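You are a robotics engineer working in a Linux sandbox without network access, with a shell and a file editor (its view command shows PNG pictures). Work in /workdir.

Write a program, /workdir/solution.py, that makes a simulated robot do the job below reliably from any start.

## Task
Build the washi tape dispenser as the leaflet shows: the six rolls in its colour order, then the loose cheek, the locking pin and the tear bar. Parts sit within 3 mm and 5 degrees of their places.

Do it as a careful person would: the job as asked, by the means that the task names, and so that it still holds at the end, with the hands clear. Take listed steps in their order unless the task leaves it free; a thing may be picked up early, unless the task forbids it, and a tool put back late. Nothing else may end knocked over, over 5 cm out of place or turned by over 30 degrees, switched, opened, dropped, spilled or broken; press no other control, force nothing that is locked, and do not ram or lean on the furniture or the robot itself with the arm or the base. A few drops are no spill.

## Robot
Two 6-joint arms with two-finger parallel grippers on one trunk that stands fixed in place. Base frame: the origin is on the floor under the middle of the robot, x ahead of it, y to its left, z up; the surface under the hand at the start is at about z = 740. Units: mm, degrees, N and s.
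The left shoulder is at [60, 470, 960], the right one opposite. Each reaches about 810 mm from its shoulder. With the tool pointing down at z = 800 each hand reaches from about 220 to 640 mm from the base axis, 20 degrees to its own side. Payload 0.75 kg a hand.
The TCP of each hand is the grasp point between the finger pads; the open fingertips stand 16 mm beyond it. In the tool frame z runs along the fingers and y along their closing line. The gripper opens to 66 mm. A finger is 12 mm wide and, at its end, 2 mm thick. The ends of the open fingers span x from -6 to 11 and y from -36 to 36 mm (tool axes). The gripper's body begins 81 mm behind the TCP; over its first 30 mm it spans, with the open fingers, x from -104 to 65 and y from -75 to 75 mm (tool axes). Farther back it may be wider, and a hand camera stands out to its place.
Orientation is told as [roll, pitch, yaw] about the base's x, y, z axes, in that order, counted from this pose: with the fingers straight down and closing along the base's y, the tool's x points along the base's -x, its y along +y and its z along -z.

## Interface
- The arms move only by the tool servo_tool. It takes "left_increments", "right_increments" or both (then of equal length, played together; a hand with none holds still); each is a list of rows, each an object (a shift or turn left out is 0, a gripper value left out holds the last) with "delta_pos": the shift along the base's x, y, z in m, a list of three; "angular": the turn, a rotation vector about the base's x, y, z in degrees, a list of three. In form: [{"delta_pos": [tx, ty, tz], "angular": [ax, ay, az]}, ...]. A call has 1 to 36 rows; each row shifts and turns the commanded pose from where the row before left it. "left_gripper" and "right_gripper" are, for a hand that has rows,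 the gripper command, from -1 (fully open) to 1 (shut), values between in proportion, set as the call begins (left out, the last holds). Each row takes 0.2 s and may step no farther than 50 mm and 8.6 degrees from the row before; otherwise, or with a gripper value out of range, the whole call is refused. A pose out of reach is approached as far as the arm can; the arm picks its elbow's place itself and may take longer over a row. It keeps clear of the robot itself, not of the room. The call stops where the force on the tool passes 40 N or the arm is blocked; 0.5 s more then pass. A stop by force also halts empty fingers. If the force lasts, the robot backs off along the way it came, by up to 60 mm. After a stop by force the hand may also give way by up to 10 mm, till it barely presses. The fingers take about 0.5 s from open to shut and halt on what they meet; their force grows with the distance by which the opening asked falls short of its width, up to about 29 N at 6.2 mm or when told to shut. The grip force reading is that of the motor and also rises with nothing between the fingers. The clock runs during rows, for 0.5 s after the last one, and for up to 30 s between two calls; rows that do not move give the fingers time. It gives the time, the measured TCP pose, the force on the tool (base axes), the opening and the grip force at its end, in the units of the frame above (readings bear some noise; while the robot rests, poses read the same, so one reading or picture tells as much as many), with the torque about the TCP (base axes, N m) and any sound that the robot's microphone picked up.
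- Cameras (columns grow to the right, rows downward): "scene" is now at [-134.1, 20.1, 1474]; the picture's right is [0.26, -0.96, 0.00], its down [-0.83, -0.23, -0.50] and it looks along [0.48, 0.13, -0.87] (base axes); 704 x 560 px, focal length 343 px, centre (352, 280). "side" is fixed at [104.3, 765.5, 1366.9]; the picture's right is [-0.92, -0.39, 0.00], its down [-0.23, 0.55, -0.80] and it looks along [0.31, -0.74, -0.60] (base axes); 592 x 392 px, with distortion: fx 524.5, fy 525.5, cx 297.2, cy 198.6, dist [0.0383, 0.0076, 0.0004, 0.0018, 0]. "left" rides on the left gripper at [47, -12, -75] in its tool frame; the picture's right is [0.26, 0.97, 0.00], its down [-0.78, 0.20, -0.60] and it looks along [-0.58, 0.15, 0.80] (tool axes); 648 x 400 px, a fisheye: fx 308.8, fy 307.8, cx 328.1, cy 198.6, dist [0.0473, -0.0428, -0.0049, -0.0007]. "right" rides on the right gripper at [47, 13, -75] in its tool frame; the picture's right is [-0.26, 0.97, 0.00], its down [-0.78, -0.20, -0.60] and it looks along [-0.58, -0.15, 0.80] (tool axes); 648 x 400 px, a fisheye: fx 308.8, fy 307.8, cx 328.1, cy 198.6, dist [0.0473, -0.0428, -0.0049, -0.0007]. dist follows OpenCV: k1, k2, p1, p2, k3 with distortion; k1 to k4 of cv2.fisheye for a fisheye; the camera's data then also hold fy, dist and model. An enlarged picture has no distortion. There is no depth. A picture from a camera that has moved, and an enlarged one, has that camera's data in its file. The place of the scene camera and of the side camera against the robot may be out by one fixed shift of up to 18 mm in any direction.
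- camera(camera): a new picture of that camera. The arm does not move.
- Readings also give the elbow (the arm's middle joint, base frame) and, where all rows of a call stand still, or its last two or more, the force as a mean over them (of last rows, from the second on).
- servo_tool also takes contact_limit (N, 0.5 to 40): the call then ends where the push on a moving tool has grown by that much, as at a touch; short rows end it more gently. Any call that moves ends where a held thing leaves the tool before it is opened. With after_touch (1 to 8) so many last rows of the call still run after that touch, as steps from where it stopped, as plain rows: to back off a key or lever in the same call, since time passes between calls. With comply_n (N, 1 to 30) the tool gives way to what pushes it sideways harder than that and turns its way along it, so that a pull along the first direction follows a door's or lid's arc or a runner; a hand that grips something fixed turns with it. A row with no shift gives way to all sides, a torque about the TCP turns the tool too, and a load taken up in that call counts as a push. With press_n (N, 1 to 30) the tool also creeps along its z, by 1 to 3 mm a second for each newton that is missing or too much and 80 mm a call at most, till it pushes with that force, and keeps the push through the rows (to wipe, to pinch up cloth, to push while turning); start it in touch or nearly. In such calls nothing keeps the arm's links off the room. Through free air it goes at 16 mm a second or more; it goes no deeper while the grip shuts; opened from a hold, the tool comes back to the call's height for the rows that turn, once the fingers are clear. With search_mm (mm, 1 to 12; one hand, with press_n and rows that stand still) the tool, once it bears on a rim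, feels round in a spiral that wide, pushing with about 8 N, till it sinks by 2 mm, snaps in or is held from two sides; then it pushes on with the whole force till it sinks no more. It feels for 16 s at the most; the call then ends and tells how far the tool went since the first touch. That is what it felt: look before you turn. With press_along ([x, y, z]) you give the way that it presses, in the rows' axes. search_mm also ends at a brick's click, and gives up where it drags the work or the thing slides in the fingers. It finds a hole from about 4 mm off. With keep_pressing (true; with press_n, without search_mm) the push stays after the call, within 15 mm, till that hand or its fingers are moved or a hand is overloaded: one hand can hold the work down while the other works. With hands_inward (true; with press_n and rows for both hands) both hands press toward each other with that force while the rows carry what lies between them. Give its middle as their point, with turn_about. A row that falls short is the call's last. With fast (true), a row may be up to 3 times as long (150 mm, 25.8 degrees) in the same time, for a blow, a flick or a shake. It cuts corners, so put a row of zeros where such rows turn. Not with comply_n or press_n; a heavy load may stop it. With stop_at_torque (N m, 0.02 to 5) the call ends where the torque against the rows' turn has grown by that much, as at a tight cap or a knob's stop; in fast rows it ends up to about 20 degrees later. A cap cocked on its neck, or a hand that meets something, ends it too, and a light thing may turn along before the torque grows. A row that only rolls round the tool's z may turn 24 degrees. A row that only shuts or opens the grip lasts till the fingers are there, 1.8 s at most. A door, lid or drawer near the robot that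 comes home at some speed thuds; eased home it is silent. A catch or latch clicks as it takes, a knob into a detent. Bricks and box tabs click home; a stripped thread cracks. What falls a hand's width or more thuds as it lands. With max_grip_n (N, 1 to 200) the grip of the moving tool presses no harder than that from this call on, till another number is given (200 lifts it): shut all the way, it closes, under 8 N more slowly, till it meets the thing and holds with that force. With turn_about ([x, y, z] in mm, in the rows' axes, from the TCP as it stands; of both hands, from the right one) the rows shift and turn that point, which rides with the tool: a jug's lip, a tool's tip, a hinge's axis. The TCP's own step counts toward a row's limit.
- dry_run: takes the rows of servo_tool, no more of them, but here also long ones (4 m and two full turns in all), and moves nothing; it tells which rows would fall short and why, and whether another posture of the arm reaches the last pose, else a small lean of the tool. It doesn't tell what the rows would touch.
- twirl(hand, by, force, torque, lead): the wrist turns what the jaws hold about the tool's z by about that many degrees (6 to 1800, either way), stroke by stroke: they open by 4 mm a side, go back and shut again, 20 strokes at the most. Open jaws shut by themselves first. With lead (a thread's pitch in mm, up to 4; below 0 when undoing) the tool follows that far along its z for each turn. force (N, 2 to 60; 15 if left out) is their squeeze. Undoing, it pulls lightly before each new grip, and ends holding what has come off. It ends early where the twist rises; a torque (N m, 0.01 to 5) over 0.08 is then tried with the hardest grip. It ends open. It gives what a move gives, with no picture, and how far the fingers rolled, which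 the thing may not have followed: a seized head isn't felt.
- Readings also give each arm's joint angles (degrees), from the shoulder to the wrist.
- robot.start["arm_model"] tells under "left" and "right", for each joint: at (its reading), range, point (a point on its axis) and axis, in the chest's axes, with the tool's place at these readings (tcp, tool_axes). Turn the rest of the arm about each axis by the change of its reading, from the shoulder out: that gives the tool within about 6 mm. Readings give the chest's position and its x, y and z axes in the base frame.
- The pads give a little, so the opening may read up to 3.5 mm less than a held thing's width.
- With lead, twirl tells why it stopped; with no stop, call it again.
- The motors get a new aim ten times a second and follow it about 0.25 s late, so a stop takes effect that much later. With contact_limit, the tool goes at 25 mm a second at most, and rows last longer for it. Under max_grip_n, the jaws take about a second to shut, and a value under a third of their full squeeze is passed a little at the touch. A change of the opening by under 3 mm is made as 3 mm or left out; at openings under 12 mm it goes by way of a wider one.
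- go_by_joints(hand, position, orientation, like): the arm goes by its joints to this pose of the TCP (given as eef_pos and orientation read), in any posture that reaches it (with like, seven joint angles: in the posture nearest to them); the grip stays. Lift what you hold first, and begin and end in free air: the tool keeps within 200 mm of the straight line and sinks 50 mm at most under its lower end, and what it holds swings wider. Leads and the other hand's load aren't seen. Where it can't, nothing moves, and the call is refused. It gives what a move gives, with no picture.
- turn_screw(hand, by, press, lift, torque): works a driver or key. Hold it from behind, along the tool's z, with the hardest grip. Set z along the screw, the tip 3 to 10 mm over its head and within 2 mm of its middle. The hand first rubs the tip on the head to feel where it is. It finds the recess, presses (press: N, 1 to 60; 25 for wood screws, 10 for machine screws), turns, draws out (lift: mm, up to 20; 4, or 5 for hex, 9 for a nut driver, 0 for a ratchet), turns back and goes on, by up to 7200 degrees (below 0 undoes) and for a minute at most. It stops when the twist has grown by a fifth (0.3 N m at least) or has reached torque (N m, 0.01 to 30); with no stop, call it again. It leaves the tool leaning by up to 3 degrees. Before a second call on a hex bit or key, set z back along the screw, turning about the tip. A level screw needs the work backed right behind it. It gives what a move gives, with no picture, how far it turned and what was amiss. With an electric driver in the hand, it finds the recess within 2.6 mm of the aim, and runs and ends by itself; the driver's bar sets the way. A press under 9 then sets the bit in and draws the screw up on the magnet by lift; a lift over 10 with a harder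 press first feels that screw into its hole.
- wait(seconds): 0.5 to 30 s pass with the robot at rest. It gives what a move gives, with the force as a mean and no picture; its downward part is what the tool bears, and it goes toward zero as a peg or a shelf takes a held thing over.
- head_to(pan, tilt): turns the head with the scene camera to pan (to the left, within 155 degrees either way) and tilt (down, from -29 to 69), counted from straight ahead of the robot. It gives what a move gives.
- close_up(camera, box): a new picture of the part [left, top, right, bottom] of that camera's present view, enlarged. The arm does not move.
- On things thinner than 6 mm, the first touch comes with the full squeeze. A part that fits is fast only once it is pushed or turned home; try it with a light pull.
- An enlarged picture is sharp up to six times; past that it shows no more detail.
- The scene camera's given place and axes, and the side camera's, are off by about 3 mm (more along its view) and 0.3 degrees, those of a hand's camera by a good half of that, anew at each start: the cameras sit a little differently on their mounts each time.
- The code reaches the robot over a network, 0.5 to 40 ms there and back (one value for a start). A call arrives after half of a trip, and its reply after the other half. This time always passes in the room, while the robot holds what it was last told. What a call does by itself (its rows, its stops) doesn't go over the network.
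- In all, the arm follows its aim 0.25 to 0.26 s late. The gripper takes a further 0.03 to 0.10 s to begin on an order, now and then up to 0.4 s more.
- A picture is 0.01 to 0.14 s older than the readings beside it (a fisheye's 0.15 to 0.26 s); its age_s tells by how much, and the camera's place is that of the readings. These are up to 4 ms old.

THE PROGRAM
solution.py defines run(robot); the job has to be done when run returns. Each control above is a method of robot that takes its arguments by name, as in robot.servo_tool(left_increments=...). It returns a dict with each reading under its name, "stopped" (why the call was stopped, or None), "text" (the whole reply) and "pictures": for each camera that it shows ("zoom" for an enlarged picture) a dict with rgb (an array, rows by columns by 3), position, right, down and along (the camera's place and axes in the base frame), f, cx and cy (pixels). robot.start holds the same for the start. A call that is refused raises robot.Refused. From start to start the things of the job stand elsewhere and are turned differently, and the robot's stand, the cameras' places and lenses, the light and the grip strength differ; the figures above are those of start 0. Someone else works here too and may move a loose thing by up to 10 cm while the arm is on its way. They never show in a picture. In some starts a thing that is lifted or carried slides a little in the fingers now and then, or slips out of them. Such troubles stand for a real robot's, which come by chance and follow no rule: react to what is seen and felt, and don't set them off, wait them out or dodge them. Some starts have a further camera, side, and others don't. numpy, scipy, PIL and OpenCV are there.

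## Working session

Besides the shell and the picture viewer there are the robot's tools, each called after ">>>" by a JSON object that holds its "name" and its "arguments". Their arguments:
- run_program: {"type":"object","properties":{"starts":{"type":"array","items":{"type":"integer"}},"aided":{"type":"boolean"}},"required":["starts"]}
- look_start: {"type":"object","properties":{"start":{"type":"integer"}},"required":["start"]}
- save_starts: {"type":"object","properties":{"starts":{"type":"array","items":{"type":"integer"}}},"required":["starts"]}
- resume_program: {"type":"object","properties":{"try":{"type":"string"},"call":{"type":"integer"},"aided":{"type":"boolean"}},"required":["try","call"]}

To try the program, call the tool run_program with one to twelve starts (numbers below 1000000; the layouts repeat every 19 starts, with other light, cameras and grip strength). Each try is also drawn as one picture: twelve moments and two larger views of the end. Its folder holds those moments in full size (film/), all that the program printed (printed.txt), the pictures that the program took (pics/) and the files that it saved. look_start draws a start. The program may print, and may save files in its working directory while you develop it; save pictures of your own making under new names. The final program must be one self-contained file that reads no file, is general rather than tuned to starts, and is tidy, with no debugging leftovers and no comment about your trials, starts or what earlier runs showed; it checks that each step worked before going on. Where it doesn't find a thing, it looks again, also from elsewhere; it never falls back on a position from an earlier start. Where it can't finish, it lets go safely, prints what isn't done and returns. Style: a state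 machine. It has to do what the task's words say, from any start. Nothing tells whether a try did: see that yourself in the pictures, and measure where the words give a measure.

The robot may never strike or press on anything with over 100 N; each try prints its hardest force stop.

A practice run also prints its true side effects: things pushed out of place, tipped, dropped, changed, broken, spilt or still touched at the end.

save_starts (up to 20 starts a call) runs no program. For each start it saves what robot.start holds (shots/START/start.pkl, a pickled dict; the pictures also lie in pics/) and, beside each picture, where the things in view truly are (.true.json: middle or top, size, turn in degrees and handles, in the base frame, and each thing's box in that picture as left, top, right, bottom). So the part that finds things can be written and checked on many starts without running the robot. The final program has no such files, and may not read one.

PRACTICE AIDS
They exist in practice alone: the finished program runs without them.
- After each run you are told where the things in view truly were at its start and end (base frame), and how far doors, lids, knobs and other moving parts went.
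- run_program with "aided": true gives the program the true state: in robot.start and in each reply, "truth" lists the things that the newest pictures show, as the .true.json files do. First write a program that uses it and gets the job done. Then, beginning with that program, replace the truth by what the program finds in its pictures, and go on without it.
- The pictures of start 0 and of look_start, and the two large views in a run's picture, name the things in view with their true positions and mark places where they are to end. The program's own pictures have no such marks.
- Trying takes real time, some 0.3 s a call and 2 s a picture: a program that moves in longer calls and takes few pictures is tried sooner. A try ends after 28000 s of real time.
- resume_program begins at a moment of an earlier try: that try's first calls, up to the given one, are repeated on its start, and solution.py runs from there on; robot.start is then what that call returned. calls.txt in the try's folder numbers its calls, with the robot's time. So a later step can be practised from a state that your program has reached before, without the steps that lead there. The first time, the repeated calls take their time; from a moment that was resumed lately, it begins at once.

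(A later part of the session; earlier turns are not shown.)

>>> {"name": "run_program", "arguments": {"starts": [76,77,81,84,85,91]}}

```text
start 76: the program ran to its end; ended at 905 s after 591 calls; force stops 0; side effects: none; picture: runs/024_start76/film.png
truly, at the start (base frame, mm): dispenser stand middle [383.0, -12.0, 782.0], turned 162.0 degrees; washi roll middle [288.0, -195.0, 767.0], turned -67.0 degrees; washi roll middle [380.0, 260.0, 767.0], turned -74.0 degrees; washi roll middle [350.0, 366.0, 767.0], turned -74.0 degrees; washi roll middle [309.0, -246.0, 767.0], turned -67.0 degrees; washi roll middle [365.0, 313.0, 767.0], turned -74.0 degrees; washi roll middle [267.0, -144.0, 767.0], turned -67.0 degrees; loose cheek middle [548.0, -203.0, 776.0], turned -105.0 degrees; locking pin middle [532.0, 168.0, 790.0], turned -76.0 degrees; tear bar middle [508.0, 263.0, 776.0], turned -76.0 degrees; roll rest middle [288.0, -195.0, 745.0], turned -67.0 degrees; roll rest middle [365.0, 313.0, 745.0], turned -74.0 degrees; parts block middle [513.0, 241.0, 753.0], turned -76.0 degrees
truly, at the end (base frame, mm): dispenser stand middle [383.0, -12.0, 782.0], turned 162.0 degrees; washi roll middle [431.0, -35.0, 794.0], turned 72.0 degrees; washi roll middle [416.0, -30.0, 794.0], turned 72.0 degrees; washi roll middle [402.0, -25.0, 794.0], turned 72.0 degrees; washi roll middle [312.0, -245.0, 767.0], turned 23.0 degrees; washi roll middle [364.0, 313.0, 767.0], turned -161.0 degrees; washi roll middle [269.0, -143.0, 767.0], turned 23.0 degrees; loose cheek middle [401.0, 58.0, 756.0], turned -109.0 degrees; locking pin middle [491.0, 106.0, 746.0], turned -123.0 degrees; tear bar middle [507.0, 263.0, 776.0], turned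 -76.0 degrees; roll rest middle [364.0, 313.0, 745.0], turned -73.0 degrees; roll rest middle [290.0, -194.0, 745.0], turned -67.0 degrees; parts block middle [513.0, 241.0, 753.0], turned -76.0 degrees
carry: dropped at [ 301. -170.  870.]
carry: dropped at [384. 253. 872.]
carry: dropped at [370. 146. 870.]
carry: dropped at [334.  -5. 904.]
[cheek c396 n47] search: the cheek is not to be found
[cheek c432 n49] search: the cheek is not to be found
[cheek c469 n51] search: the cheek is not to be found
[cheek c504 n53] search: the cheek is not to be found
GAVE UP cheek
carry: dropped at [479. 111. 856.]
[pin c563 n59] prepare: no arm can take the pin
[pin c570 n61] prepare: no arm can take the pin
[pin c577 n63] prepare: no arm can take the pin
[pin c584 n65] prepare: no arm can take the pin
GAVE UP pin
The dispenser is built.
calls 591 looks 67 cpu 337

start 77: the program ran to its end; ended at 864 s after 576 calls; force stops 0; side effects: none; picture: runs/024_start77/film.png
truly, at the start (base frame, mm): dispenser stand middle [354.0, 107.0, 782.0], turned -93.0 degrees; washi roll middle [290.0, -133.0, 767.0], turned -116.0 degrees; washi roll middle [301.0, 322.0, 767.0], turned -62.0 degrees; washi roll middle [249.0, 419.0, 767.0], turned -62.0 degrees; washi roll middle [266.0, -183.0, 767.0], turned -116.0 degrees; washi roll middle [275.0, 370.0, 767.0], turned -62.0 degrees; washi roll middle [314.0, -84.0, 767.0], turned -116.0 degrees; loose cheek middle [472.0, -116.0, 776.0], turned -80.0 degrees; locking pin middle [384.0, 258.0, 790.0], turned -117.0 degrees; tear bar middle [428.0, 345.0, 776.0], turned -117.0 degrees; roll rest middle [290.0, -133.0, 745.0], turned -116.0 degrees; parts block middle [418.0, 325.0, 753.0], turned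 -117.0 degrees; leaflet middle [659.0, 94.0, 873.0], turned -89.0 degrees; roll rest middle [275.0, 370.0, 745.0], turned -62.0 degrees
truly, at the end (base frame, mm): dispenser stand middle [354.0, 107.0, 782.0], turned -93.0 degrees; washi roll middle [364.0, 158.0, 794.0], turned 177.0 degrees; washi roll middle [363.0, 143.0, 794.0], turned -3.0 degrees; washi roll middle [362.0, 125.0, 794.0], turned -3.0 degrees; washi roll middle [271.0, -187.0, 767.0], turned 151.0 degrees; washi roll middle [276.0, 371.0, 767.0], turned 42.0 degrees; washi roll middle [324.0, -90.0, 767.0], turned -29.0 degrees; loose cheek middle [348.0, 64.0, 788.0], turned -93.0 degrees; locking pin middle [362.0, 33.0, 798.0], turned -84.0 degrees; tear bar middle [428.0, 345.0, 776.0], turned -117.0 degrees; roll rest middle [276.0, 371.0, 745.0], turned -63.0 degrees; parts block middle [418.0, 325.0, 753.0], turned -117.0 degrees; roll rest middle [298.0, -138.0, 745.0], turned -119.0 degrees
carry: dropped at [ 298. -139.  852.]
carry: dropped at [384.  68. 875.]
carry: dropped at [363.  20. 855.]
carry: dropped at [394. -21. 815.]
carry: dropped at [366.  24. 901.]
[pin c498 n62] search: the pin is not to be found
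[pin c521 n64] search: the pin is not to be found
[pin c546 n66] search: the pin is not to be found
[pin c571 n68] search: the pin is not to be found
GAVE UP pin
The dispenser is built.
calls 576 looks 70 cpu 165

start 81: the program ran to its end; ended at 804 s after 590 calls; force stops 0; side effects: none; picture: runs/024_start81/film.png
truly, at the start (base frame, mm): dispenser stand middle [469.0, 38.0, 782.0], turned -15.0 degrees; washi roll middle [387.0, -257.0, 767.0], turned -93.0 degrees; washi roll middle [416.0, 270.0, 767.0], turned -54.0 degrees; washi roll middle [351.0, 359.0, 767.0], turned -54.0 degrees; washi roll middle [384.0, -312.0, 767.0], turned -93.0 degrees; washi roll middle [384.0, 314.0, 767.0], turned -54.0 degrees; washi roll middle [390.0, -202.0, 767.0], turned -93.0 degrees; loose cheek middle [578.0, -92.0, 776.0], turned -97.0 degrees; locking pin middle [631.0, 275.0, 790.0], turned -90.0 degrees; tear bar middle [630.0, 373.0, 776.0], turned -90.0 degrees; roll rest middle [384.0, 314.0, 745.0], turned -54.0 degrees; roll rest middle [387.0, -257.0, 745.0], turned -93.0 degrees
truly, at the end (base frame, mm): dispenser stand middle [385.0, 11.0, 782.0], turned -15.0 degrees; washi roll middle [337.0, 31.0, 794.0], turned 75.0 degrees; washi roll middle [352.0, 27.0, 794.0], turned -105.0 degrees; washi roll middle [585.0, 413.0, 762.0], turned -155.0 degrees; washi roll middle [381.0, -312.0, 767.0], turned 177.0 degrees; washi roll middle [385.0, 316.0, 767.0], turned -145.0 degrees; washi roll middle [386.0, -202.0, 767.0], turned 177.0 degrees; loose cheek middle [640.0, 12.0, 776.0], turned 125.0 degrees; locking pin middle [440.0, 3.0, 798.0], turned 89.0 degrees; tear bar middle [630.0, 373.0, 776.0], turned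 -90.0 degrees; roll rest middle [385.0, 316.0, 745.0], turned -54.0 degrees; roll rest middle [383.0, -257.0, 745.0], turned -93.0 degrees; parts block middle [630.0, 350.0, 753.0], turned -90.0 degrees
carry: dropped at [ 396. -255.  819.]
carry: dropped at [421. 273. 869.]
carry: dropped at [393. 323. 845.]
[red roll c278 n34] prepare: no arm can take the red roll
[red roll c284 n36] prepare: no arm can take the red roll
[red roll c290 n38] prepare: no arm can take the red roll
[red roll c296 n40] prepare: no arm can take the red roll
GAVE UP red roll
carry: dropped at [512. -82. 904.]
[cheek c363 n46] search: the cheek is not to be found
[cheek c397 n48] search: the cheek is not to be found
[cheek c430 n50] search: the cheek is not to be found
[cheek c465 n52] search: the cheek is not to be found
GAVE UP cheek
carry: dropped at [501.  28. 877.]
The dispenser is built.
calls 590 looks 67 cpu 242

start 84: the program ran to its end; ended at 1083 s after 747 calls; force stops 0; side effects: none; picture: runs/024_start84/film.png
truly, at the start (base frame, mm): dispenser stand middle [470.0, 52.0, 782.0], turned 10.0 degrees; washi roll middle [383.0, -336.0, 767.0], turned -108.0 degrees; washi roll middle [343.0, 256.0, 767.0], turned -58.0 degrees; washi roll middle [285.0, 350.0, 767.0], turned -58.0 degrees; washi roll middle [366.0, -389.0, 767.0], turned -108.0 degrees; washi roll middle [314.0, 303.0, 767.0], turned -58.0 degrees; washi roll middle [399.0, -284.0, 767.0], turned -108.0 degrees; loose cheek middle [389.0, -179.0, 776.0], turned -63.0 degrees; locking pin middle [484.0, 171.0, 790.0], turned -98.0 degrees; tear bar middle [498.0, 268.0, 776.0], turned -98.0 degrees; parts block middle [495.0, 246.0, 753.0], turned -98.0 degrees; roll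 rest middle [314.0, 303.0, 745.0], turned -58.0 degrees; roll rest middle [383.0, -336.0, 745.0], turned -108.0 degrees
truly, at the end (base frame, mm): dispenser stand middle [355.0, 45.0, 782.0], turned -38.0 degrees; washi roll middle [319.0, 82.0, 794.0], turned -128.0 degrees; washi roll middle [331.0, 72.0, 794.0], turned 52.0 degrees; washi roll middle [432.0, 194.0, 762.0], turned 159.0 degrees; washi roll middle [366.0, -388.0, 767.0], turned 162.0 degrees; washi roll middle [313.0, 303.0, 767.0], turned -148.0 degrees; washi roll middle [399.0, -284.0, 767.0], turned 162.0 degrees; loose cheek middle [387.0, 16.0, 788.0], turned -39.0 degrees; locking pin middle [285.0, 246.0, 751.0], turned 93.0 degrees; tear bar middle [498.0, 268.0, 776.0], turned -98.0 degrees; roll rest middle [313.0, 303.0, 745.0], turned -59.0 degrees; roll rest middle [382.0, -336.0, 745.0], turned -108.0 degrees; parts block middle [495.0, 245.0, 753.0], turned -98.0 degrees
carry: dropped at [459. -22. 866.]
[blue roll c276 n25] insert: the left arm cannot reach there
[blue roll c281 n25] release: the left arm cannot reach there
[blue roll c310 n27] search: the blue roll is not to be found
GAVE UP blue roll
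[yellow roll c334 n31] draw_near: the fingers have not got the stand
carry: dropped at [432.  -7. 858.]
carry: dropped at [378. 225. 883.]
[red roll c528 n52] prepare: no arm can take the red roll
[red roll c538 n54] prepare: no arm can take the red roll
[red roll c547 n56] prepare: no arm can take the red roll
[red roll c557 n58] prepare: no arm can take the red roll
GAVE UP red roll
carry: dropped at [436. -41. 819.]
carry: dropped at [489. 168. 866.]
[pin c711 n77] prepare: no arm can take the pin
[pin c720 n79] prepare: no arm can take the pin
[pin c729 n81] prepare: no arm can take the pin
[pin c738 n83] prepare: no arm can take the pin
GAVE UP pin
The dispenser is built.
calls 747 looks 85 cpu 270

start 85: the program ran to its end; ended at 1373 s after 1135 calls; force stops 0; side effects: none; picture: runs/024_start85/film.png
truly, at the start (base frame, mm): dispenser stand middle [417.0, 10.0, 782.0], turned -66.0 degrees; washi roll middle [327.0, -197.0, 767.0], turned -54.0 degrees; washi roll middle [395.0, 264.0, 767.0], turned -71.0 degrees; washi roll middle [359.0, 368.0, 767.0], turned -71.0 degrees; washi roll middle [359.0, -242.0, 767.0], turned -54.0 degrees; washi roll middle [377.0, 316.0, 767.0], turned -71.0 degrees; washi roll middle [294.0, -153.0, 767.0], turned -54.0 degrees; loose cheek middle [533.0, -165.0, 776.0], turned -94.0 degrees; locking pin middle [524.0, 204.0, 790.0], turned -115.0 degrees; tear bar middle [565.0, 293.0, 776.0], turned -115.0 degrees; roll rest middle [327.0, -197.0, 745.0], turned -54.0 degrees; leaflet middle [762.0, -32.0, 873.0], turned -92.0 degrees; roll rest middle [377.0, 316.0, 745.0], turned -71.0 degrees
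truly, at the end (base frame, mm): dispenser stand middle [339.0, 75.0, 782.0], turned -66.0 degrees; washi roll middle [324.0, 125.0, 794.0], turned 24.0 degrees; washi roll middle [417.0, 227.0, 753.0], turned 142.0 degrees; washi roll middle [338.0, 96.0, 794.0], turned 24.0 degrees; washi roll middle [357.0, -243.0, 767.0], turned -144.0 degrees; washi roll middle [376.0, 316.0, 767.0], turned -161.0 degrees; washi roll middle [292.0, -154.0, 767.0], turned -144.0 degrees; loose cheek middle [355.0, 35.0, 788.0], turned -66.0 degrees; locking pin middle [464.0, 59.0, 746.0], turned -163.0 degrees; tear bar middle [565.0, 293.0, 776.0], turned -115.0 degrees; roll rest middle [376.0, 316.0, 745.0], turned -71.0 degrees; roll rest middle [325.0, -198.0, 745.0], turned -54.0 degrees; parts block middle [555.0, 273.0, 753.0], turned -115.0 degrees
carry: dropped at [373. -25. 835.]
carry: dropped at [408. 243. 871.]
[yellow roll c218 n21] search: the yellow roll is not to be found
[yellow roll c245 n23] search: the yellow roll is not to be found
[yellow roll c272 n25] search: the yellow roll is not to be found
[yellow roll c298 n27] search: the yellow roll is not to be found
GAVE UP yellow roll
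carry: dropped at [423. 188. 878.]
carry: dropped at [ 539. -166.  798.]
[cheek c653 n76] insert: the cheek does not go in
[cheek c894 n110] insert: the cheek does not go in
carry: dropped at [467.  91. 909.]
[pin c1056 n124] search: the pin is not to be found
[pin c1079 n126] search: the pin is not to be found
[pin c1103 n128] search: the pin is not to be found
[pin c1127 n130] search: the pin is not to be found
GAVE UP pin
The dispenser is built.
calls 1135 looks 132 cpu 219

start 91: the program ran to its end; ended at 845 s after 553 calls; force stops 0; side effects: none; picture: runs/024_start91/film.png
truly, at the start (base frame, mm): dispenser stand middle [471.0, 49.0, 782.0], turned -144.0 degrees; washi roll middle [333.0, -238.0, 767.0], turned -104.0 degrees; washi roll middle [308.0, 231.0, 767.0], turned -76.0 degrees; washi roll middle [280.0, 337.0, 767.0], turned -76.0 degrees; washi roll middle [319.0, -291.0, 767.0], turned -104.0 degrees; washi roll middle [294.0, 284.0, 767.0], turned -76.0 degrees; washi roll middle [346.0, -185.0, 767.0], turned -104.0 degrees; loose cheek middle [481.0, -171.0, 776.0], turned -72.0 degrees; locking pin middle [497.0, 199.0, 790.0], turned -86.0 degrees; tear bar middle [490.0, 297.0, 776.0], turned -86.0 degrees; roll rest middle [333.0, -238.0, 745.0], turned -104.0 degrees; roll rest middle [294.0, 284.0, 745.0], turned -76.0 degrees; parts block middle [492.0, 275.0, 753.0], turned -86.0 degrees; leaflet middle [719.0, 58.0, 873.0], turned -92.0 degrees
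truly, at the end (base frame, mm): dispenser stand middle [349.0, 24.0, 782.0], turned -145.0 degrees; washi roll middle [396.0, 49.0, 794.0], turned -55.0 degrees; washi roll middle [383.0, 40.0, 795.0], turned -54.0 degrees; washi roll middle [66.0, 162.0, 53.0], turned 44.0 degrees; washi roll middle [318.0, -291.0, 767.0], turned 166.0 degrees; washi roll middle [296.0, 284.0, 767.0], turned -164.0 degrees; washi roll middle [345.0, -184.0, 767.0], turned 166.0 degrees; loose cheek middle [286.0, -115.0, 748.0], turned 138.0 degrees; locking pin middle [392.0, 3.0, 779.0], turned 167.0 degrees; tear bar middle [490.0, 297.0, 776.0], turned -86.0 degrees; roll rest middle [296.0, 284.0, 745.0], turned -74.0 degrees; roll rest middle [332.0, -238.0, 745.0], turned -104.0 degrees; parts block middle [492.0, 274.0, 753.0], turned -86.0 degrees
carry: dropped at [ 326. -110.  862.]
carry: dropped at [338. 129. 880.]
carry: dropped at [343.  93. 885.]
[red roll c376 n43] search: the red roll is not to be found
[red roll c394 n45] search: the red roll is not to be found
[red roll c412 n47] search: the red roll is not to be found
[red roll c431 n49] search: the red roll is not to be found
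GAVE UP red roll
carry: dropped at [383. -81. 872.]
[cheek c471 n55] prepare: no arm can take the cheek
[cheek c477 n57] prepare: no arm can take the cheek
[cheek c483 n59] prepare: no arm can take the cheek
[cheek c489 n61] prepare: no arm can take the cheek
GAVE UP cheek
carry: dropped at [404.  45. 912.]
[pin c529 n67] prepare: no arm can take the pin
[pin c535 n69] prepare: no arm can take the pin
[pin c541 n71] prepare: no arm can take the pin
[pin c547 n73] prepare: no arm can take the pin
GAVE UP pin
The dispenser is built.
calls 553 looks 75 cpu 223
```

```bash
cd /workdir && ls && wc -l src/*.py && cat build.py && cat src/90_dev.py && diff -r src src_023 | head -50
```

```text
build.py
c1.py
c2.py
c3.py
c4.py
c5.py
c6.py
c7.py
cal.py
collect.py
dims.json
e1.py
e2.py
e3.py
e4.py
e5.py
e6.py
ed.py
ex.py
exp.py
fin.py
kin.py
lay.py
leaflets.json
lg.sh
load.py
m6.npy
m6.py
m7.py
m8.npy
m8.py
mont.py
mv.py
mv2.py
mv3.py
mvd.py
ov.py
p1.py
p1_nodraw.txt
p2.py
pal.pkl
pal.py
pal2.py
pics
plot.py
r1.py
r10.py
r11.py
r2.py
r3.py
r4.py
r5.py
r6.py
r7.py
r8.py
r9.py
rl.py
runs
s1.py
s2.py
s3.py
shots
solution.py
src
src_020
src_022
src_023
start0
t.py
t1.py
t1.txt
t2.py
t2.txt
t3.py
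views1.pkl
views2.pkl
vm.py
world.py
    82 src/10_geom.py
    89 src/20_mesh.py
    26 src/25_palette.py
    96 src/27_parts.py
   283 src/30_vision.py
   250 src/40_world.py
   259 src/50_arm.py
   326 src/60_plan.py
   418 src/70_job.py
   126 src/90_dev.py
  1955 total
import glob,sys
fs=sorted(glob.glob('/workdir/src/[1-8]*.py'))+(['/workdir/src/90_dev.py'] if 'final' not in sys.argv else [])
s='\n\n\n'.join(open(f).read().strip('\n') for f in fs)+'\n'
compile(s,'solution.py','exec');open('/workdir/solution.py','w').write(s);print(len(s.split('\n')),'lines')


# ================================================================ DEV
import time as _time, pickle as _pickle, traceback as _tb
np.set_printoptions(linewidth=200, suppress=True, precision=1)
_D = dict(n=0, f=open('dev.txt', 'w'), moves=[], truth={}, t=0, views=[])
def _log(*a):
    print('%6.1f' % _D['t'], *a, file=_D['f'], flush=True)
def _overlay(v, things, wanted):
    im = np.ascontiguousarray(v.rgb).copy()
    for c in v.contours(things, wanted):
        for p, pl in zip(v.project(apply(c.thing.pose, c.model)), c.plain):
            cv2.circle(im, tuple(np.round(p * 8).astype(int).tolist()), 7, (0, 255, 255) if pl else (255, 0, 255), -1, cv2.LINE_AA, 3)
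    return im
def _save(v, things, tag):
    _D['n'] += 1
    cv2.imwrite('o%03d_%s.jpg' % (_D['n'], tag.replace(' ', '')), _overlay(v, things, [t for t in things if t.name not in ('finger', 'deck')])[..., ::-1], [1, 80])
    return _D['n']
class _Robot:
    def __init__(s, r): s.r = r; s.start = r.start; s.Refused = r.Refused; s.calls = 0
    def __getattr__(s, n):
        def call(**k):
            s.calls += 1
            r = getattr(s.r, n)(**k); _D['t'] = r.get('t', _D['t']); _D['calls'] = s.calls
            if r.get('truth'): _D['truth'] = r['truth']
            if n == 'servo_tool':
                _D['reply'] = r
                if r['stopped'] or 'reach' in r['text'] or 'sound' in r['text'] or 'heard' in r['text']:
                    _log('NOTE', r['stopped'], [l for l in r['text'].split('\n') if not l.startswith(('left', 'right', 'chest', 'head', 't:', 'truth'))])
            return r
        return call
_refit = refit
def refit(view, things, wanted, free, node, *a, **k):
    before = node.local; fit = _refit(view, things, wanted, free, node, *a, **k)
    _D['last'] = _D.get('last', '') + ' | %s %.2f/%d' % (wanted[0].name[:3], *fit.support(wanted[0]))
    return fit
_picture = Arm.picture
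def picture(s):
    v = _picture(s); _D['view'] = v, _D['job'].head.known() + s.fingers
    return v
Arm.picture = picture
_look = HandEye.look
def look(s, arm, target=None, anew=False):
    _D['last'] = ''; job = _D['job']; _D['view'] = None
    _D['views'].append(dict(n=_D['n'] + 1, call=_D['calls'] + 1, arm=arm.name, target=job.head.things.index(target) if target else None, white=arm.white,
        things=[(t.local, t.parent and t.parent.name) for t in job.head.things], bias=arm.bias.copy(), spread=arm.spread.copy(), joints=arm.joints, opening=arm.opening, grip=arm.grip.local, settled=arm.settled, anew=anew, head=(job.head.mount.local, job.head.camera.local, job.head.white)))
    g0, t0 = arm.grip.local, arm.tool.local; _D['view'] = None
    try: _look(s, arm, target, anew)
    finally:
        _D['last'] += ' || grip %s tool %s' % (change(g0, arm.grip.local) if arm.held else '', change(t0, arm.tool.local))
        if _D['view']:
            n = _save(*_D['view'], arm.name)
            rel = ''
            if arm.held and target: 
                m = inv(target.pose) @ arm.held.pose; rel = 'at %s %s' % (m[:3, 3], rotvec(m))
            _log('look', n, 'c%d' % _D['calls'], _D['last'], rel, 'w', arm.opening)
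            if target and arm.held and arm.held.kind.material == BRASS and job.head.views:
                _D['n'] -= 1; _save(job.head.views[-1], _D['view'][1], 'z')
HandEye.look = look
_follow = Arm.follow
def follow(s, path, *a, **k):
    q0, lead = s.joints.copy(), s.lead.copy()
    _follow(s, path, *a, **k)
    _D['moves'].append((s.name, _D['t'], q0, np.array(path)[-1], s.joints.copy(), lead, np.array(path)[-2] if len(path) > 1 else q0, None, len(path), a, s.held is not None, _D['reply'][s.name + '_ft_force'], change(s.tool_at(np.array(path)[-1]), s.tool.pose)))
    if len(path) > 4: _log('travel', s.name, len(path), 'miss', _D['moves'][-1][-1], 'lead', s.lead)
Arm.follow = follow
_feel = Arm.feel
def feel(s, goal, *a, **k):
    n = _D['calls']; ok = _feel(s, goal, *a, **k)
    _log('  feel', ok, _D['calls'] - n, change(goal, s.tool.pose), 'F', _D['reply'][s.name + '_ft_force'])
    return ok
Arm.feel = feel
_inspect = Job.inspect
def inspect(s):
    _inspect(s); n = _save(s.head.view_of(s.stand.centre, 115), s.head.known(), 'scene')
    _log('inspect', n, *['%s %s%s' % (p.name, apply(p.local, p.middle) - apply(p.place, p.middle), '' if s.seated(p, 2.4) else ' OFF') for p in s.mounted()])
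Job.inspect = inspect
def _wrap(name):
    f = getattr(Job, name)
    def g(s):
        t0 = _time.process_time(); _log('==', name, s.part.name if s.part else '', 'call', _D.get('calls', 0))
        try: out = f(s)
        except Exception as e:
            _log('TROUBLE', repr(e)); print('[%s c%d n%d]' % (s.part.name if s.part else '', _D.get('calls', 0), _D['n']), end=' '); raise
        if name == 'survey' or name == 'choose' and _D.get('was') == 'recover':
            n = _save(s.head.overview(), s.head.known(), 'all'); _log('found', n, s.head.error, 'missing', [t.name for t in s.head.things if not t.located])
        _D['was'] = name
        if name == 'prepare' or name == 'resume':
            h = s.plan.hold; loc = s.part.located; lean = lambda t: round(angle(t[:3, 2], (0, 0, -1)))
            _log('plan', h.arm.name, round(s.plan.cost, 1), s.plan.anchor.name, s.plan.route[-1].where[:3, 3], 'lean', loc and lean(s.part.pose @ h.grasp), lean(s.plan.anchor.pose @ s.plan.route[-1].where @ h.grasp), 'cpu', round(_time.process_time() - t0, 1))
        return out
    g.__name__ = name; setattr(Job, name, g)
for _n in 'survey choose search draw_near prepare pick carry insert release recover resume finish'.split():
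    if hasattr(Job, _n): _wrap(_n)
SKIP = False
_choose = Job.choose
def choose(s):
    if SKIP: s.order = [p for p in s.order if p.handling is not ROLL or p is s.order[0] and False]
    return _choose(s)
Job.choose = choose
DROP = [0, 1, 2, 6, 7]
if DROP:
    TROUBLES = 40
    _carry, _choose2 = Job.carry, Job.choose
    def carry(s):
        if s.part not in _D['dropped']:
            _D['dropped'].append(s.part); arm = s.arm; path = s.planner.path(arm, s.tool_for(s.plan.route[0])); share = _D['rng'].uniform(0.05, 1)
            arm.travel(path[:max(int(share * len(path)), 1)]); _log('DROP', s.part.name, round(share, 2), s.part.centre)
            arm.rest(66, 3); arm.rest(0, 4); raise Trouble('dropped at %s' % s.part.centre.round())
        return _carry(s)
    def choose(s):
        if 'rng' not in _D:
            _D['rng'], _D['dropped'] = np.random.default_rng(int(abs(s.robot.start['left_eef_pos'][0]) * 10)), []
            s.order = [s.order[k] for k in DROP]
        for p in [p for p in s.order if s.tries[p] >= 5 and p not in s.done and p.parent is not s.stand]:
            s.order.remove(p); print('GAVE UP', p.name)
        return _choose2(s)
    Job.carry, Job.choose = carry, choose
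def run(robot):
    job = _D['job'] = Job(_Robot(robot))
    try: job.run()
    except Exception: print(_tb.format_exc()[-900:]); _log(_tb.format_exc())
    _pickle.dump(_D['moves'], open('moves.pkl', 'wb')); _pickle.dump(_D['views'], open('looks.pkl', 'wb'))
    for a in job.arms: _log(a.name, 'bias', a.bias[:9])
    _pickle.dump({t.name: t.pose for t in job.head.known()}, open('end.pkl', 'wb'))
    print('calls', _D.get('calls'), 'looks', _D['n'], 'cpu', round(_time.process_time()))
diff -r src/50_arm.py src_023/50_arm.py
153c153,156
<         picture = self.robot.close_up(camera=self.name, box=[124, 0, 524, 400])['pictures']['zoom']
---
>         reply = self.robot.close_up(camera=self.name, box=[124, 0, 524, 400])
>         picture = reply['pictures']['zoom']
>         if self.name + '_eef_pos' in reply:
>             self.note(reply)
diff -r src/90_dev.py src_023/90_dev.py
24a25
>             if n == 'close_up' and 'keys' not in _D: _D['keys'] = 1; _log('close_up keys', list(r))
101,118d101
< DROP = [0, 1, 2, 6, 7]
< if DROP:
<     TROUBLES = 40
<     _carry, _choose2 = Job.carry, Job.choose
<     def carry(s):
<         if s.part not in _D['dropped']:
<             _D['dropped'].append(s.part); arm = s.arm; path = s.planner.path(arm, s.tool_for(s.plan.route[0])); share = _D['rng'].uniform(0.05, 1)
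<             arm.travel(path[:max(int(share * len(path)), 1)]); _log('DROP', s.part.name, round(share, 2), s.part.centre)
<             arm.rest(66, 3); arm.rest(0, 4); raise Trouble('dropped at %s' % s.part.centre.round())
<         return _carry(s)
<     def choose(s):
<         if 'rng' not in _D:
<             _D['rng'], _D['dropped'] = np.random.default_rng(int(abs(s.robot.start['left_eef_pos'][0]) * 10)), []
<             s.order = [s.order[k] for k in DROP]
<         for p in [p for p in s.order if s.tries[p] >= 5 and p not in s.done and p.parent is not s.stand]:
<             s.order.remove(p); print('GAVE UP', p.name)
<         return _choose2(s)
<     Job.carry, Job.choose = carry, choose
```

```bash
cd /workdir && cat src/70_job.py
```

```text
# ---------------------------------------------------------------- the hand cameras

def refit(views, things, wanted, free, node, steps, limit, always=False):
    """Fits the wanted things; if the pictures don't bear out the first, also from other starts of one frame."""
    start = {frame: frame.local for frame in free}

    def fitted(local, reaches):
        for frame in free:
            frame.local = start[frame]
        node.local = local
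        fit = Fit(views, things, wanted, free, reaches, start)
        return sum(fit.support(thing)[1] for thing in wanted), fit, {frame: frame.local for frame in free}

    tried = [fitted(node.local, (14, 9, 5, 3))]
    if always or tried[0][1].support(wanted[0])[0] < 0.75:
        for frame in free:
            frame.local = start[frame]
        view, starts = views[0], []
        for step in steps:
            node.local = changed(start[node], np.array(step, float))
            pixels, gain = view.best_shift(things, wanted, limit)
            camera = view.camera.pose
            move = camera[:3, :2] @ pixels * apply(inv(camera), wanted[0].centre)[2] / view.f
            node.put(pose(-move if view.camera.rides_on(node) else move) @ node.pose, node.parent)
            starts.append((gain, node.local))
        tried += [fitted(local, (24, 14, 9, 5, 3)) for _, local in sorted(starts, key=lambda item: -item[0])[:3]]
    _, fit, found = max(tried, key=lambda item: item[0])
    for frame in free:
        frame.local = found[frame]
    return fit


class HandEye:
    """Tells by a hand's camera where the hand is against the things, and how a part lies in it.

    Brass that is seen end on only mirrors what is round it, so a brass part is measured at the stand
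    alone, where the head's camera sees it from the side as well.
    """

    FIRM, LOOSE = (0.4, 1, 0.4, 0.05, 0.8, 0.5), (3, 1, 3, 0.3, 6, 1)
    SLIDES = [(x, 0, z, 0, a, 0) for x in (-5, 0, 5) for z in (-5, 0, 7) for a in (-26, -15, -7, 0, 7, 15, 26)]

    def __init__(self, head):
        self.head = head

    def look(self, arm, target=None, anew=False):
        brass = arm.held and arm.held.kind.material == BRASS
        if brass and not target:
            return
        views, things = [arm.picture()], self.head.known() + arm.fingers
        seats = {thing: thing.local for thing in self.head.known() if thing.parent and thing not in (target, arm.held)}
        if brass:
            self.head.forget()
            views.append(self.head.view_of((arm.held.centre + target.centre) / 2, 115))
        near = [] if not target else [target] + [
            thing for thing in self.head.known() if thing not in (target, arm.held)
            and thing.kind.material != GREY and np.linalg.norm(thing.centre - target.centre) < 150]
        free = {arm.tool: 1.5 * arm.doubt(), **{thing: thing.slack(0.5 if thing.kind.material == TEAL else 1.5) for thing in near}}
        before = {frame: frame.local for frame in free}
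        try:
            doubt = self.against(arm, views, things, near, free) if target else None
            if arm.held:
                self.in_hand(arm, views[::-1], things, anew, *((near, free, before) if brass else ([], {}, {})))
            if target:
                arm.seen_at(arm.tool.local, doubt)
        except Trouble:
            seats = before
            raise
        finally:
            for frame, local in seats.items():
                frame.local = local

    def in_hand(self, arm, views, things, anew, near, free, origins):
        """The part is taken to lie about as it was last measured, unless a slip explains the pictures clearly better."""
        part, grip = arm.held, arm.grip

        def firm(origin):
            fit = Fit(views, things, [part] + near, {grip: self.FIRM, **free}, origins={grip: origin, **origins})
            return *fit.support(part, 3.0), {frame: frame.local for frame in (grip, *free)}

        best = firm(arm.settled)
        if best[0] < 0.92:
            refit(views, things, [part], {grip: self.LOOSE}, grip, self.SLIDES, 12)
            slipped = firm(grip.local)
            best = max(best, firm(arm.settled), key=lambda found: found[1])
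            if slipped[1] > (1.02 * best[1] + 15 if anew else 1.06 * best[1] + 30):
                best, anew = slipped, True
        if best[0] < 0.4:
            grip.local = arm.settled
            raise Trouble(f'the {part.name} is not seen in the {arm.name} hand')
        for frame, local in best[2].items():
            frame.local = local
        if anew:
            arm.settled = grip.local

    def against(self, arm, views, things, near, free):
        """Fits the hand against the first of the near things and its neighbours; tells how sure that is."""
        target, doubt, before = near[0], arm.doubt(), arm.tool.local
        rolls = [np.r_[0, 0, 0, arm.tool.pose[:3, 2] * a] for a in ((0, -4, 4, -8, 8) if doubt[3:].max() > 1.5 else (0,))]
        limit = 25 + 5 * doubt[:3].max() + 12 * doubt[3:].max()
        fit = refit(views, things, near, free, arm.tool, rolls, limit, doubt[:3].max() > 2.5)
        agreed, total = np.sum([fit.outline(thing) for thing in near if thing.rides_on(target)], axis=0)
        surprise = lambda mm, degrees: np.linalg.norm(change(before, arm.tool.local) / (doubt + np.repeat([mm, degrees], 3)))
        found = agreed > total / 2 - 40 and sum(fit.outline(thing)[0] for thing in near) > 150 and surprise(3.0, 1.2) < 5
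        if not found or surprise(1.0, 0.3) > 4:
            arm.mistrust()
        if not found:
            raise Trouble(f'the {target.name} is not where it was')
        return fit.doubt[arm.tool]


# ---------------------------------------------------------------- the job

TROUBLES = 10

class Job:
    """The state machine: each state does one step, checks it and returns the next state."""

    HEAD_POSES = ((0, 52), (22, 48), (-22, 48), (0, 62))
    TRIES = 8

    def __init__(self, robot):
        self.robot = robot
        self.arms = [Arm(robot, 'left'), Arm(robot, 'right')]
        self.stand = Part('stand', stand_kind(), STAND)
        self.rolls = {colour: Part(colour + ' roll', roll_kind(colour), ROLL) for colour in COLOURS}
        self.rest = [Part('cheek', cheek_kind(), CHEEK, CHEEK_PLACE, CHEEK_ROUTE),
                     Part('pin', pin_kind(), PIN, PIN_PLACE, PIN_ROUTE),
                     Part('tear bar', bar_kind(), BAR, BAR_PLACE, BAR_ROUTE)]
        self.holders = [Thing('block', block_kind()), Thing('rest', rest_kind()), Thing('rest', rest_kind())]
        sheet, deck = Thing('leaflet', leaflet_kind()), Thing('deck', deck_kind())
        deck.put(shift(30, 0, 820))
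        self.head = Head(robot, [self.stand, *self.rolls.values(), *self.rest, *self.holders, sheet, deck])
        self.leaflet, self.eye = Leaflet(self.head, sheet), HandEye(self.head)
        self.planner = Planner(self.arms, self.head.known, self.head.free_table)
        self.order, self.part, self.plan, self.arm = [], None, None, None
        self.done, self.tries, self.troubles = set(), Counter(), 0
        self.trail, self.nudging, self.failures = [], False, 0

    def run(self):
        state = self.survey
        while state:
            try:
                state = state()
            except (Trouble, self.robot.Refused) as trouble:
                print(f'{state.__name__}: {trouble}')
                self.troubles += 1
                self.planner.snags += [self.arm.tool.pose] if self.arm else []
                state = self.recover if self.troubles < TROUBLES + 3 else self.finish

    # states

    def survey(self):
        """Parks the arms, reads the leaflet and finds everything."""
        self.park()
        for pan, tilt in self.HEAD_POSES:
            self.head.aim(pan, tilt)
            if not self.leaflet.thing.located:
                self.leaflet.find()
            for group in self.groups():
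                self.find_loose(group)
                self.head.level()
            colours = self.leaflet.read() if self.leaflet.thing.located else None
            if colours and self.stand.located:
                break
        else:
            print('The stand or the leaflet is not to be found.')
            return self.finish
        for colour, place, lead in zip(colours, ROLL_PLACES, ROLL_LEADS):
            self.rolls[colour].place, self.rolls[colour].route = place, roll_route(place[0, 3] + lead)
        self.order = [self.rolls[colour] for colour in colours] + self.rest
        return self.choose

    def choose(self):
        """Checks the table and the stand, and picks the first part that isn't in its place."""
        self.inspect()
        self.done = {part for part in self.order if self.seated(part, 4.0 if self.tries[part] > 3 else 2.7 if part in self.done else 2.3)}
        self.part = next((part for part in self.order if part not in self.done), None)
        if self.part is None or self.tries[self.part] >= self.TRIES or self.troubles >= TROUBLES:
            return self.finish
        self.tries[self.part] += 1
        if not self.part.located:
            return self.search
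        return self.prepare if self.mounted() or self.tries[self.stand] >= 3 else self.draw_near

    def search(self):
        """Looks for a missing part again, with the head turned elsewhere."""
        for pan, tilt in self.HEAD_POSES[1:] + self.HEAD_POSES[:1]:
            self.head.aim(pan, tilt)
            if not self.part.located:
                self.head.find(self.part)
        if not self.part.located:
            raise Trouble(f'the {self.part.name} is not to be found')
        return self.prepare

    def draw_near(self):
        """If the empty stand is hard to reach, draws it by its axle to where both arms work on it with ease."""
        stand, spot = self.stand, self.planner.handy_spot(self.stand)
        if spot is None:
            return self.prepare
        hold = self.planner.transfer(stand, stand.pose, [Stage(stand.pose), Stage(spot)], self.planner.table).hold
        if hold is None:
            return self.prepare
        self.tries.update({stand: 1, self.part: -1})
        self.arm = arm = hold.arm
        self.grasp(stand, hold)
        grasp = inv(stand.pose) @ arm.tool.pose
        arm.drag(spot @ grasp)
        stand.put(shift(*(arm.tool.pose @ inv(grasp))[:2, 3], TABLE) @ turn(z=yaw_of(spot)))
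        self.let_go(hold.openings[2])
        self.park()
        return self.choose

    def prepare(self):
        self.plan = self.planner.plan(self.part, self.stand)
        if self.plan.hold is None:
            raise Trouble(f'no arm can take the {self.part.name}')
        self.arm, self.nudging = self.plan.hold.arm, self.part.parent is self.stand
        self.part.local = self.part.local @ self.plan.relabel
        return self.pick

    def pick(self):
        arm, part = self.arm, self.part
        self.grasp(part, self.plan.hold)
        seat = arm.tool.pose
        if not self.nudging and not arm.feel(shift(z=part.handling.lift) @ seat, 6, 2.2, 9):
            arm.feel(seat, 6, 2.2)
            raise Trouble(f'the {part.name} does not come free')
        arm.take(part, self.plan.hold.grasp, seat)
        self.failures = 0
        self.check_grip()
        return self.insert if self.nudging else self.carry

    def carry(self):
        arm, plan = self.arm, self.plan
        arm.travel(self.planner.path(arm, self.tool_for(plan.route[0])))
        self.check_grip()
        self.eye.look(arm, self.stand if plan.anchor is self.stand else None, anew=True)
        return self.insert

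    def insert(self):
        """Leads the part from stage to stage; where it is held up, it goes one stage back."""
        route, k, setbacks = self.plan.route, 1, 0
        while k < len(route):
            self.trail = route[:k]
            if self.bring(route[k]):
                if k == 1 and not self.nudging:
                    self.arm.free_lead = self.arm.lead
                k += 1
            else:
                k, setbacks = max(k - 1, 0), setbacks + 1
                if setbacks > 4:
                    raise Trouble(f'the {self.part.name} does not go in')
        return self.release

    def release(self):
        self.part.put(self.part.pose, self.stand if self.plan.anchor is self.stand else None)
        self.let_go(self.plan.hold.openings[2])
        self.park()
        return self.choose

    def recover(self):
        """After a step that failed: backs the hand out, with the part if it still has it, and parks."""
        arm = self.arm
        if arm and arm.held and self.gripped():
            trail, self.trail, arm.lead = self.trail, [], arm.free_lead
            if self.nudging or not all(arm.feel(self.tool_for(stage), stage.stride, 2.2) for stage in trail[::-1]):
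                return self.release
        elif arm:
            self.let_go(max(arm.opening + 10, 40))
        self.park()
        return self.resume if arm and arm.held else self.choose if self.order else self.survey

    def resume(self):
        """Plans anew for the part in the hand; after several tries it is set down, to be taken afresh."""
        arm, part = self.arm, self.part
        self.check_grip()
        self.tries[part] += 1
        self.failures += 1
        held = lambda: replace(self.plan.hold, grasp=inv(part.pose) @ arm.tool.pose)
        keep = self.failures < 3 or part.kind.material == BRASS
        if keep and self.tries[part] < self.TRIES and self.troubles < TROUBLES:
            self.inspect()
            self.eye.look(arm, anew=True)
            plan = self.planner.plan(part, self.stand, held())
            if plan.hold:
                self.plan = plan
                return self.carry
        plan = self.planner.setting_down(part, held())
        if plan.hold is None:
            raise Trouble(f'there is no room to set the {part.name} down')
        self.plan = plan
        arm.travel(self.planner.path(arm, self.tool_for(plan.route[0])))
        arm.feel(self.tool_for(plan.route[1]), 5)
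        return self.release

    def finish(self):
        for arm in self.arms:
            if arm.held:
                arm.rest(66, 4)
        missing = [part.name for part in self.order if not self.seated(part, 3.0)] if self.order else ['all parts']
        print('Not in place: ' + ', '.join(missing) if missing else 'The dispenser is built.')

    # steps that the states share

    def park(self):
        for arm in self.arms:
            if gap(arm.tool.pose, arm.home)[0] > 40:
                arm.travel(self.planner.path(arm, arm.home))

    def mounted(self):
        return [part for part in self.order if part.parent is self.stand]

    def groups(self):
        """The things in the order in which they are best found."""
        (cheek, pin, bar), (block, *rests) = self.rest, self.holders
        return [*self.rolls.values(), cheek], [self.stand, block], [pin, bar, *rests]

    def find_loose(self, things):
        for thing in things:
            if thing.parent is None:
                self.head.find(thing)

    def inspect(self):
        """Measures the stand and the parts on it, then all else.

        A new part is taken to bear on its seat, unless a pose astray explains the picture clearly
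        better. If it isn't seen on the stand at all, it counts as loose.
        """
        stand, mounted = self.stand, self.mounted()
        self.head.forget()
        if not self.head.find(stand):
            raise Trouble('the stand is not to be found')
        views, reaches = [self.head.view_of(stand.centre, 115)], (10, 6, 4, 3)
        left_at = {part: part.local for part in mounted if part not in self.done}
        for part in mounted:
            part.local = shift(part.local[0, 3] - part.place[0, 3]) @ part.place
        free = {part: np.multiply(part.handling.play, 1 if part in left_at else 0.25) for part in mounted}
        fit = Fit(views, self.head.known(), [stand] + mounted, {stand: stand.slack(), **free}, reaches)
        for part, (share, length) in [(part, fit.support(part, 2.4)) for part in left_at]:
            seat, part.local = part.local, left_at[part]
            astray = Fit(views, self.head.known(), [part], {part: part.slack(4)}, reaches).support(part, 2.4)
            if astray[1] > 1.12 * length + 15:
                share = astray[0]
            else:
                part.local = seat
            if share < 0.4:
                part.put(None)
        self.find_loose(thing for group in self.groups() for thing in group if thing is not stand)

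    def seated(self, part, within):
        if part.parent is not self.stand:
            return False
        tilt = max((90 - abs(90 - angle(part.local[:3, k], part.place[:3, k])) for k in part.handling.axes), default=0)
        return np.linalg.norm(apply(part.local, part.middle) - apply(part.place, part.middle)) < within and tilt < 2 * within

    def grasp(self, part, hold):
        """Comes up to the part, looking twice, and shuts the fingers on it."""
        arm, width = hold.arm, hold.openings[1]
        far, near = (hold.grasp @ shift(z=-back) for back in self.planner.LOOK)
        arm.travel(self.planner.path(arm, part.pose @ far), opening=hold.opening_for(part))
        self.eye.look(arm, part)
        arm.go(part.pose @ near, 2.5)
        self.eye.look(arm, part)
        if not arm.feel(part.pose @ hold.grasp, 6, tries=5):
            raise Trouble(f'the fingers are held up at the {part.name}')
        arm.rest(0, 5)
        if abs(arm.opening - width) > 1.5 + 0.08 * width:
            raise Trouble(f'the fingers have not got the {part.name}')

    def gripped(self):
        """Whether the part is still held. If it slipped out at the stand, it may have stayed there."""
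        arm, part = self.arm, self.part
        if arm.opening > 0.5 * self.plan.hold.openings[1]:
            return True
        if self.plan.anchor is self.stand and (self.nudging or len(self.trail) > 1):
            part.put(part.pose, self.stand)
        else:
            part.put(None)
        arm.held = None
        return False

    def check_grip(self):
        if not self.gripped():
            raise Trouble(f'the {self.part.name} has left the fingers')

    def tool_for(self, stage):
        return self.plan.anchor.pose @ stage.where @ inv(self.part.pose) @ self.arm.tool.pose

    def bring(self, stage):
        """Moves the held part to a stage and looks, till it is there; tells whether it got there."""
        arm, part, anchor = self.arm, self.part, self.plan.anchor
        before, last = (anchor.pose @ s.where for s in self.plan.route[-2:])
        way = unit(last[:3, 3] - before[:3, 3])
        for slack in (1.0, 1.0, 1.3, 1.7):
            free = arm.feel(self.tool_for(stage), stage.stride, 0.6 * min(stage.across, stage.along, 3) + 0.2)
            self.check_grip()
            self.eye.look(arm, anchor if anchor is self.stand else None)
            miss = apply(part.pose, part.handling.keys) - apply(anchor.pose @ stage.where, part.handling.keys)
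            along, across = (miss @ way).mean(), np.linalg.norm(np.cross(miss, way), axis=1).max()
            if abs(along) < slack * stage.along and across < slack * stage.across:
                return True
            if along < -stage.along and (not free and slack > 1 or along < -6 and across > 4):
                break
        return False

    def let_go(self, opening):
        """Opens the fingers and draws them back along themselves."""
        arm, start = self.arm, self.arm.tool.pose
        arm.held, arm.lead, self.arm, self.trail = None, arm.free_lead, None, []
        arm.rest(opening, 4)
        if gap(start, arm.home)[0] > 40:
            arm.feel(start @ shift(z=-21), 7, 2.2)
            arm.go(start @ shift(z=-45), 5)


def run(robot):
    Job(robot).run()
```

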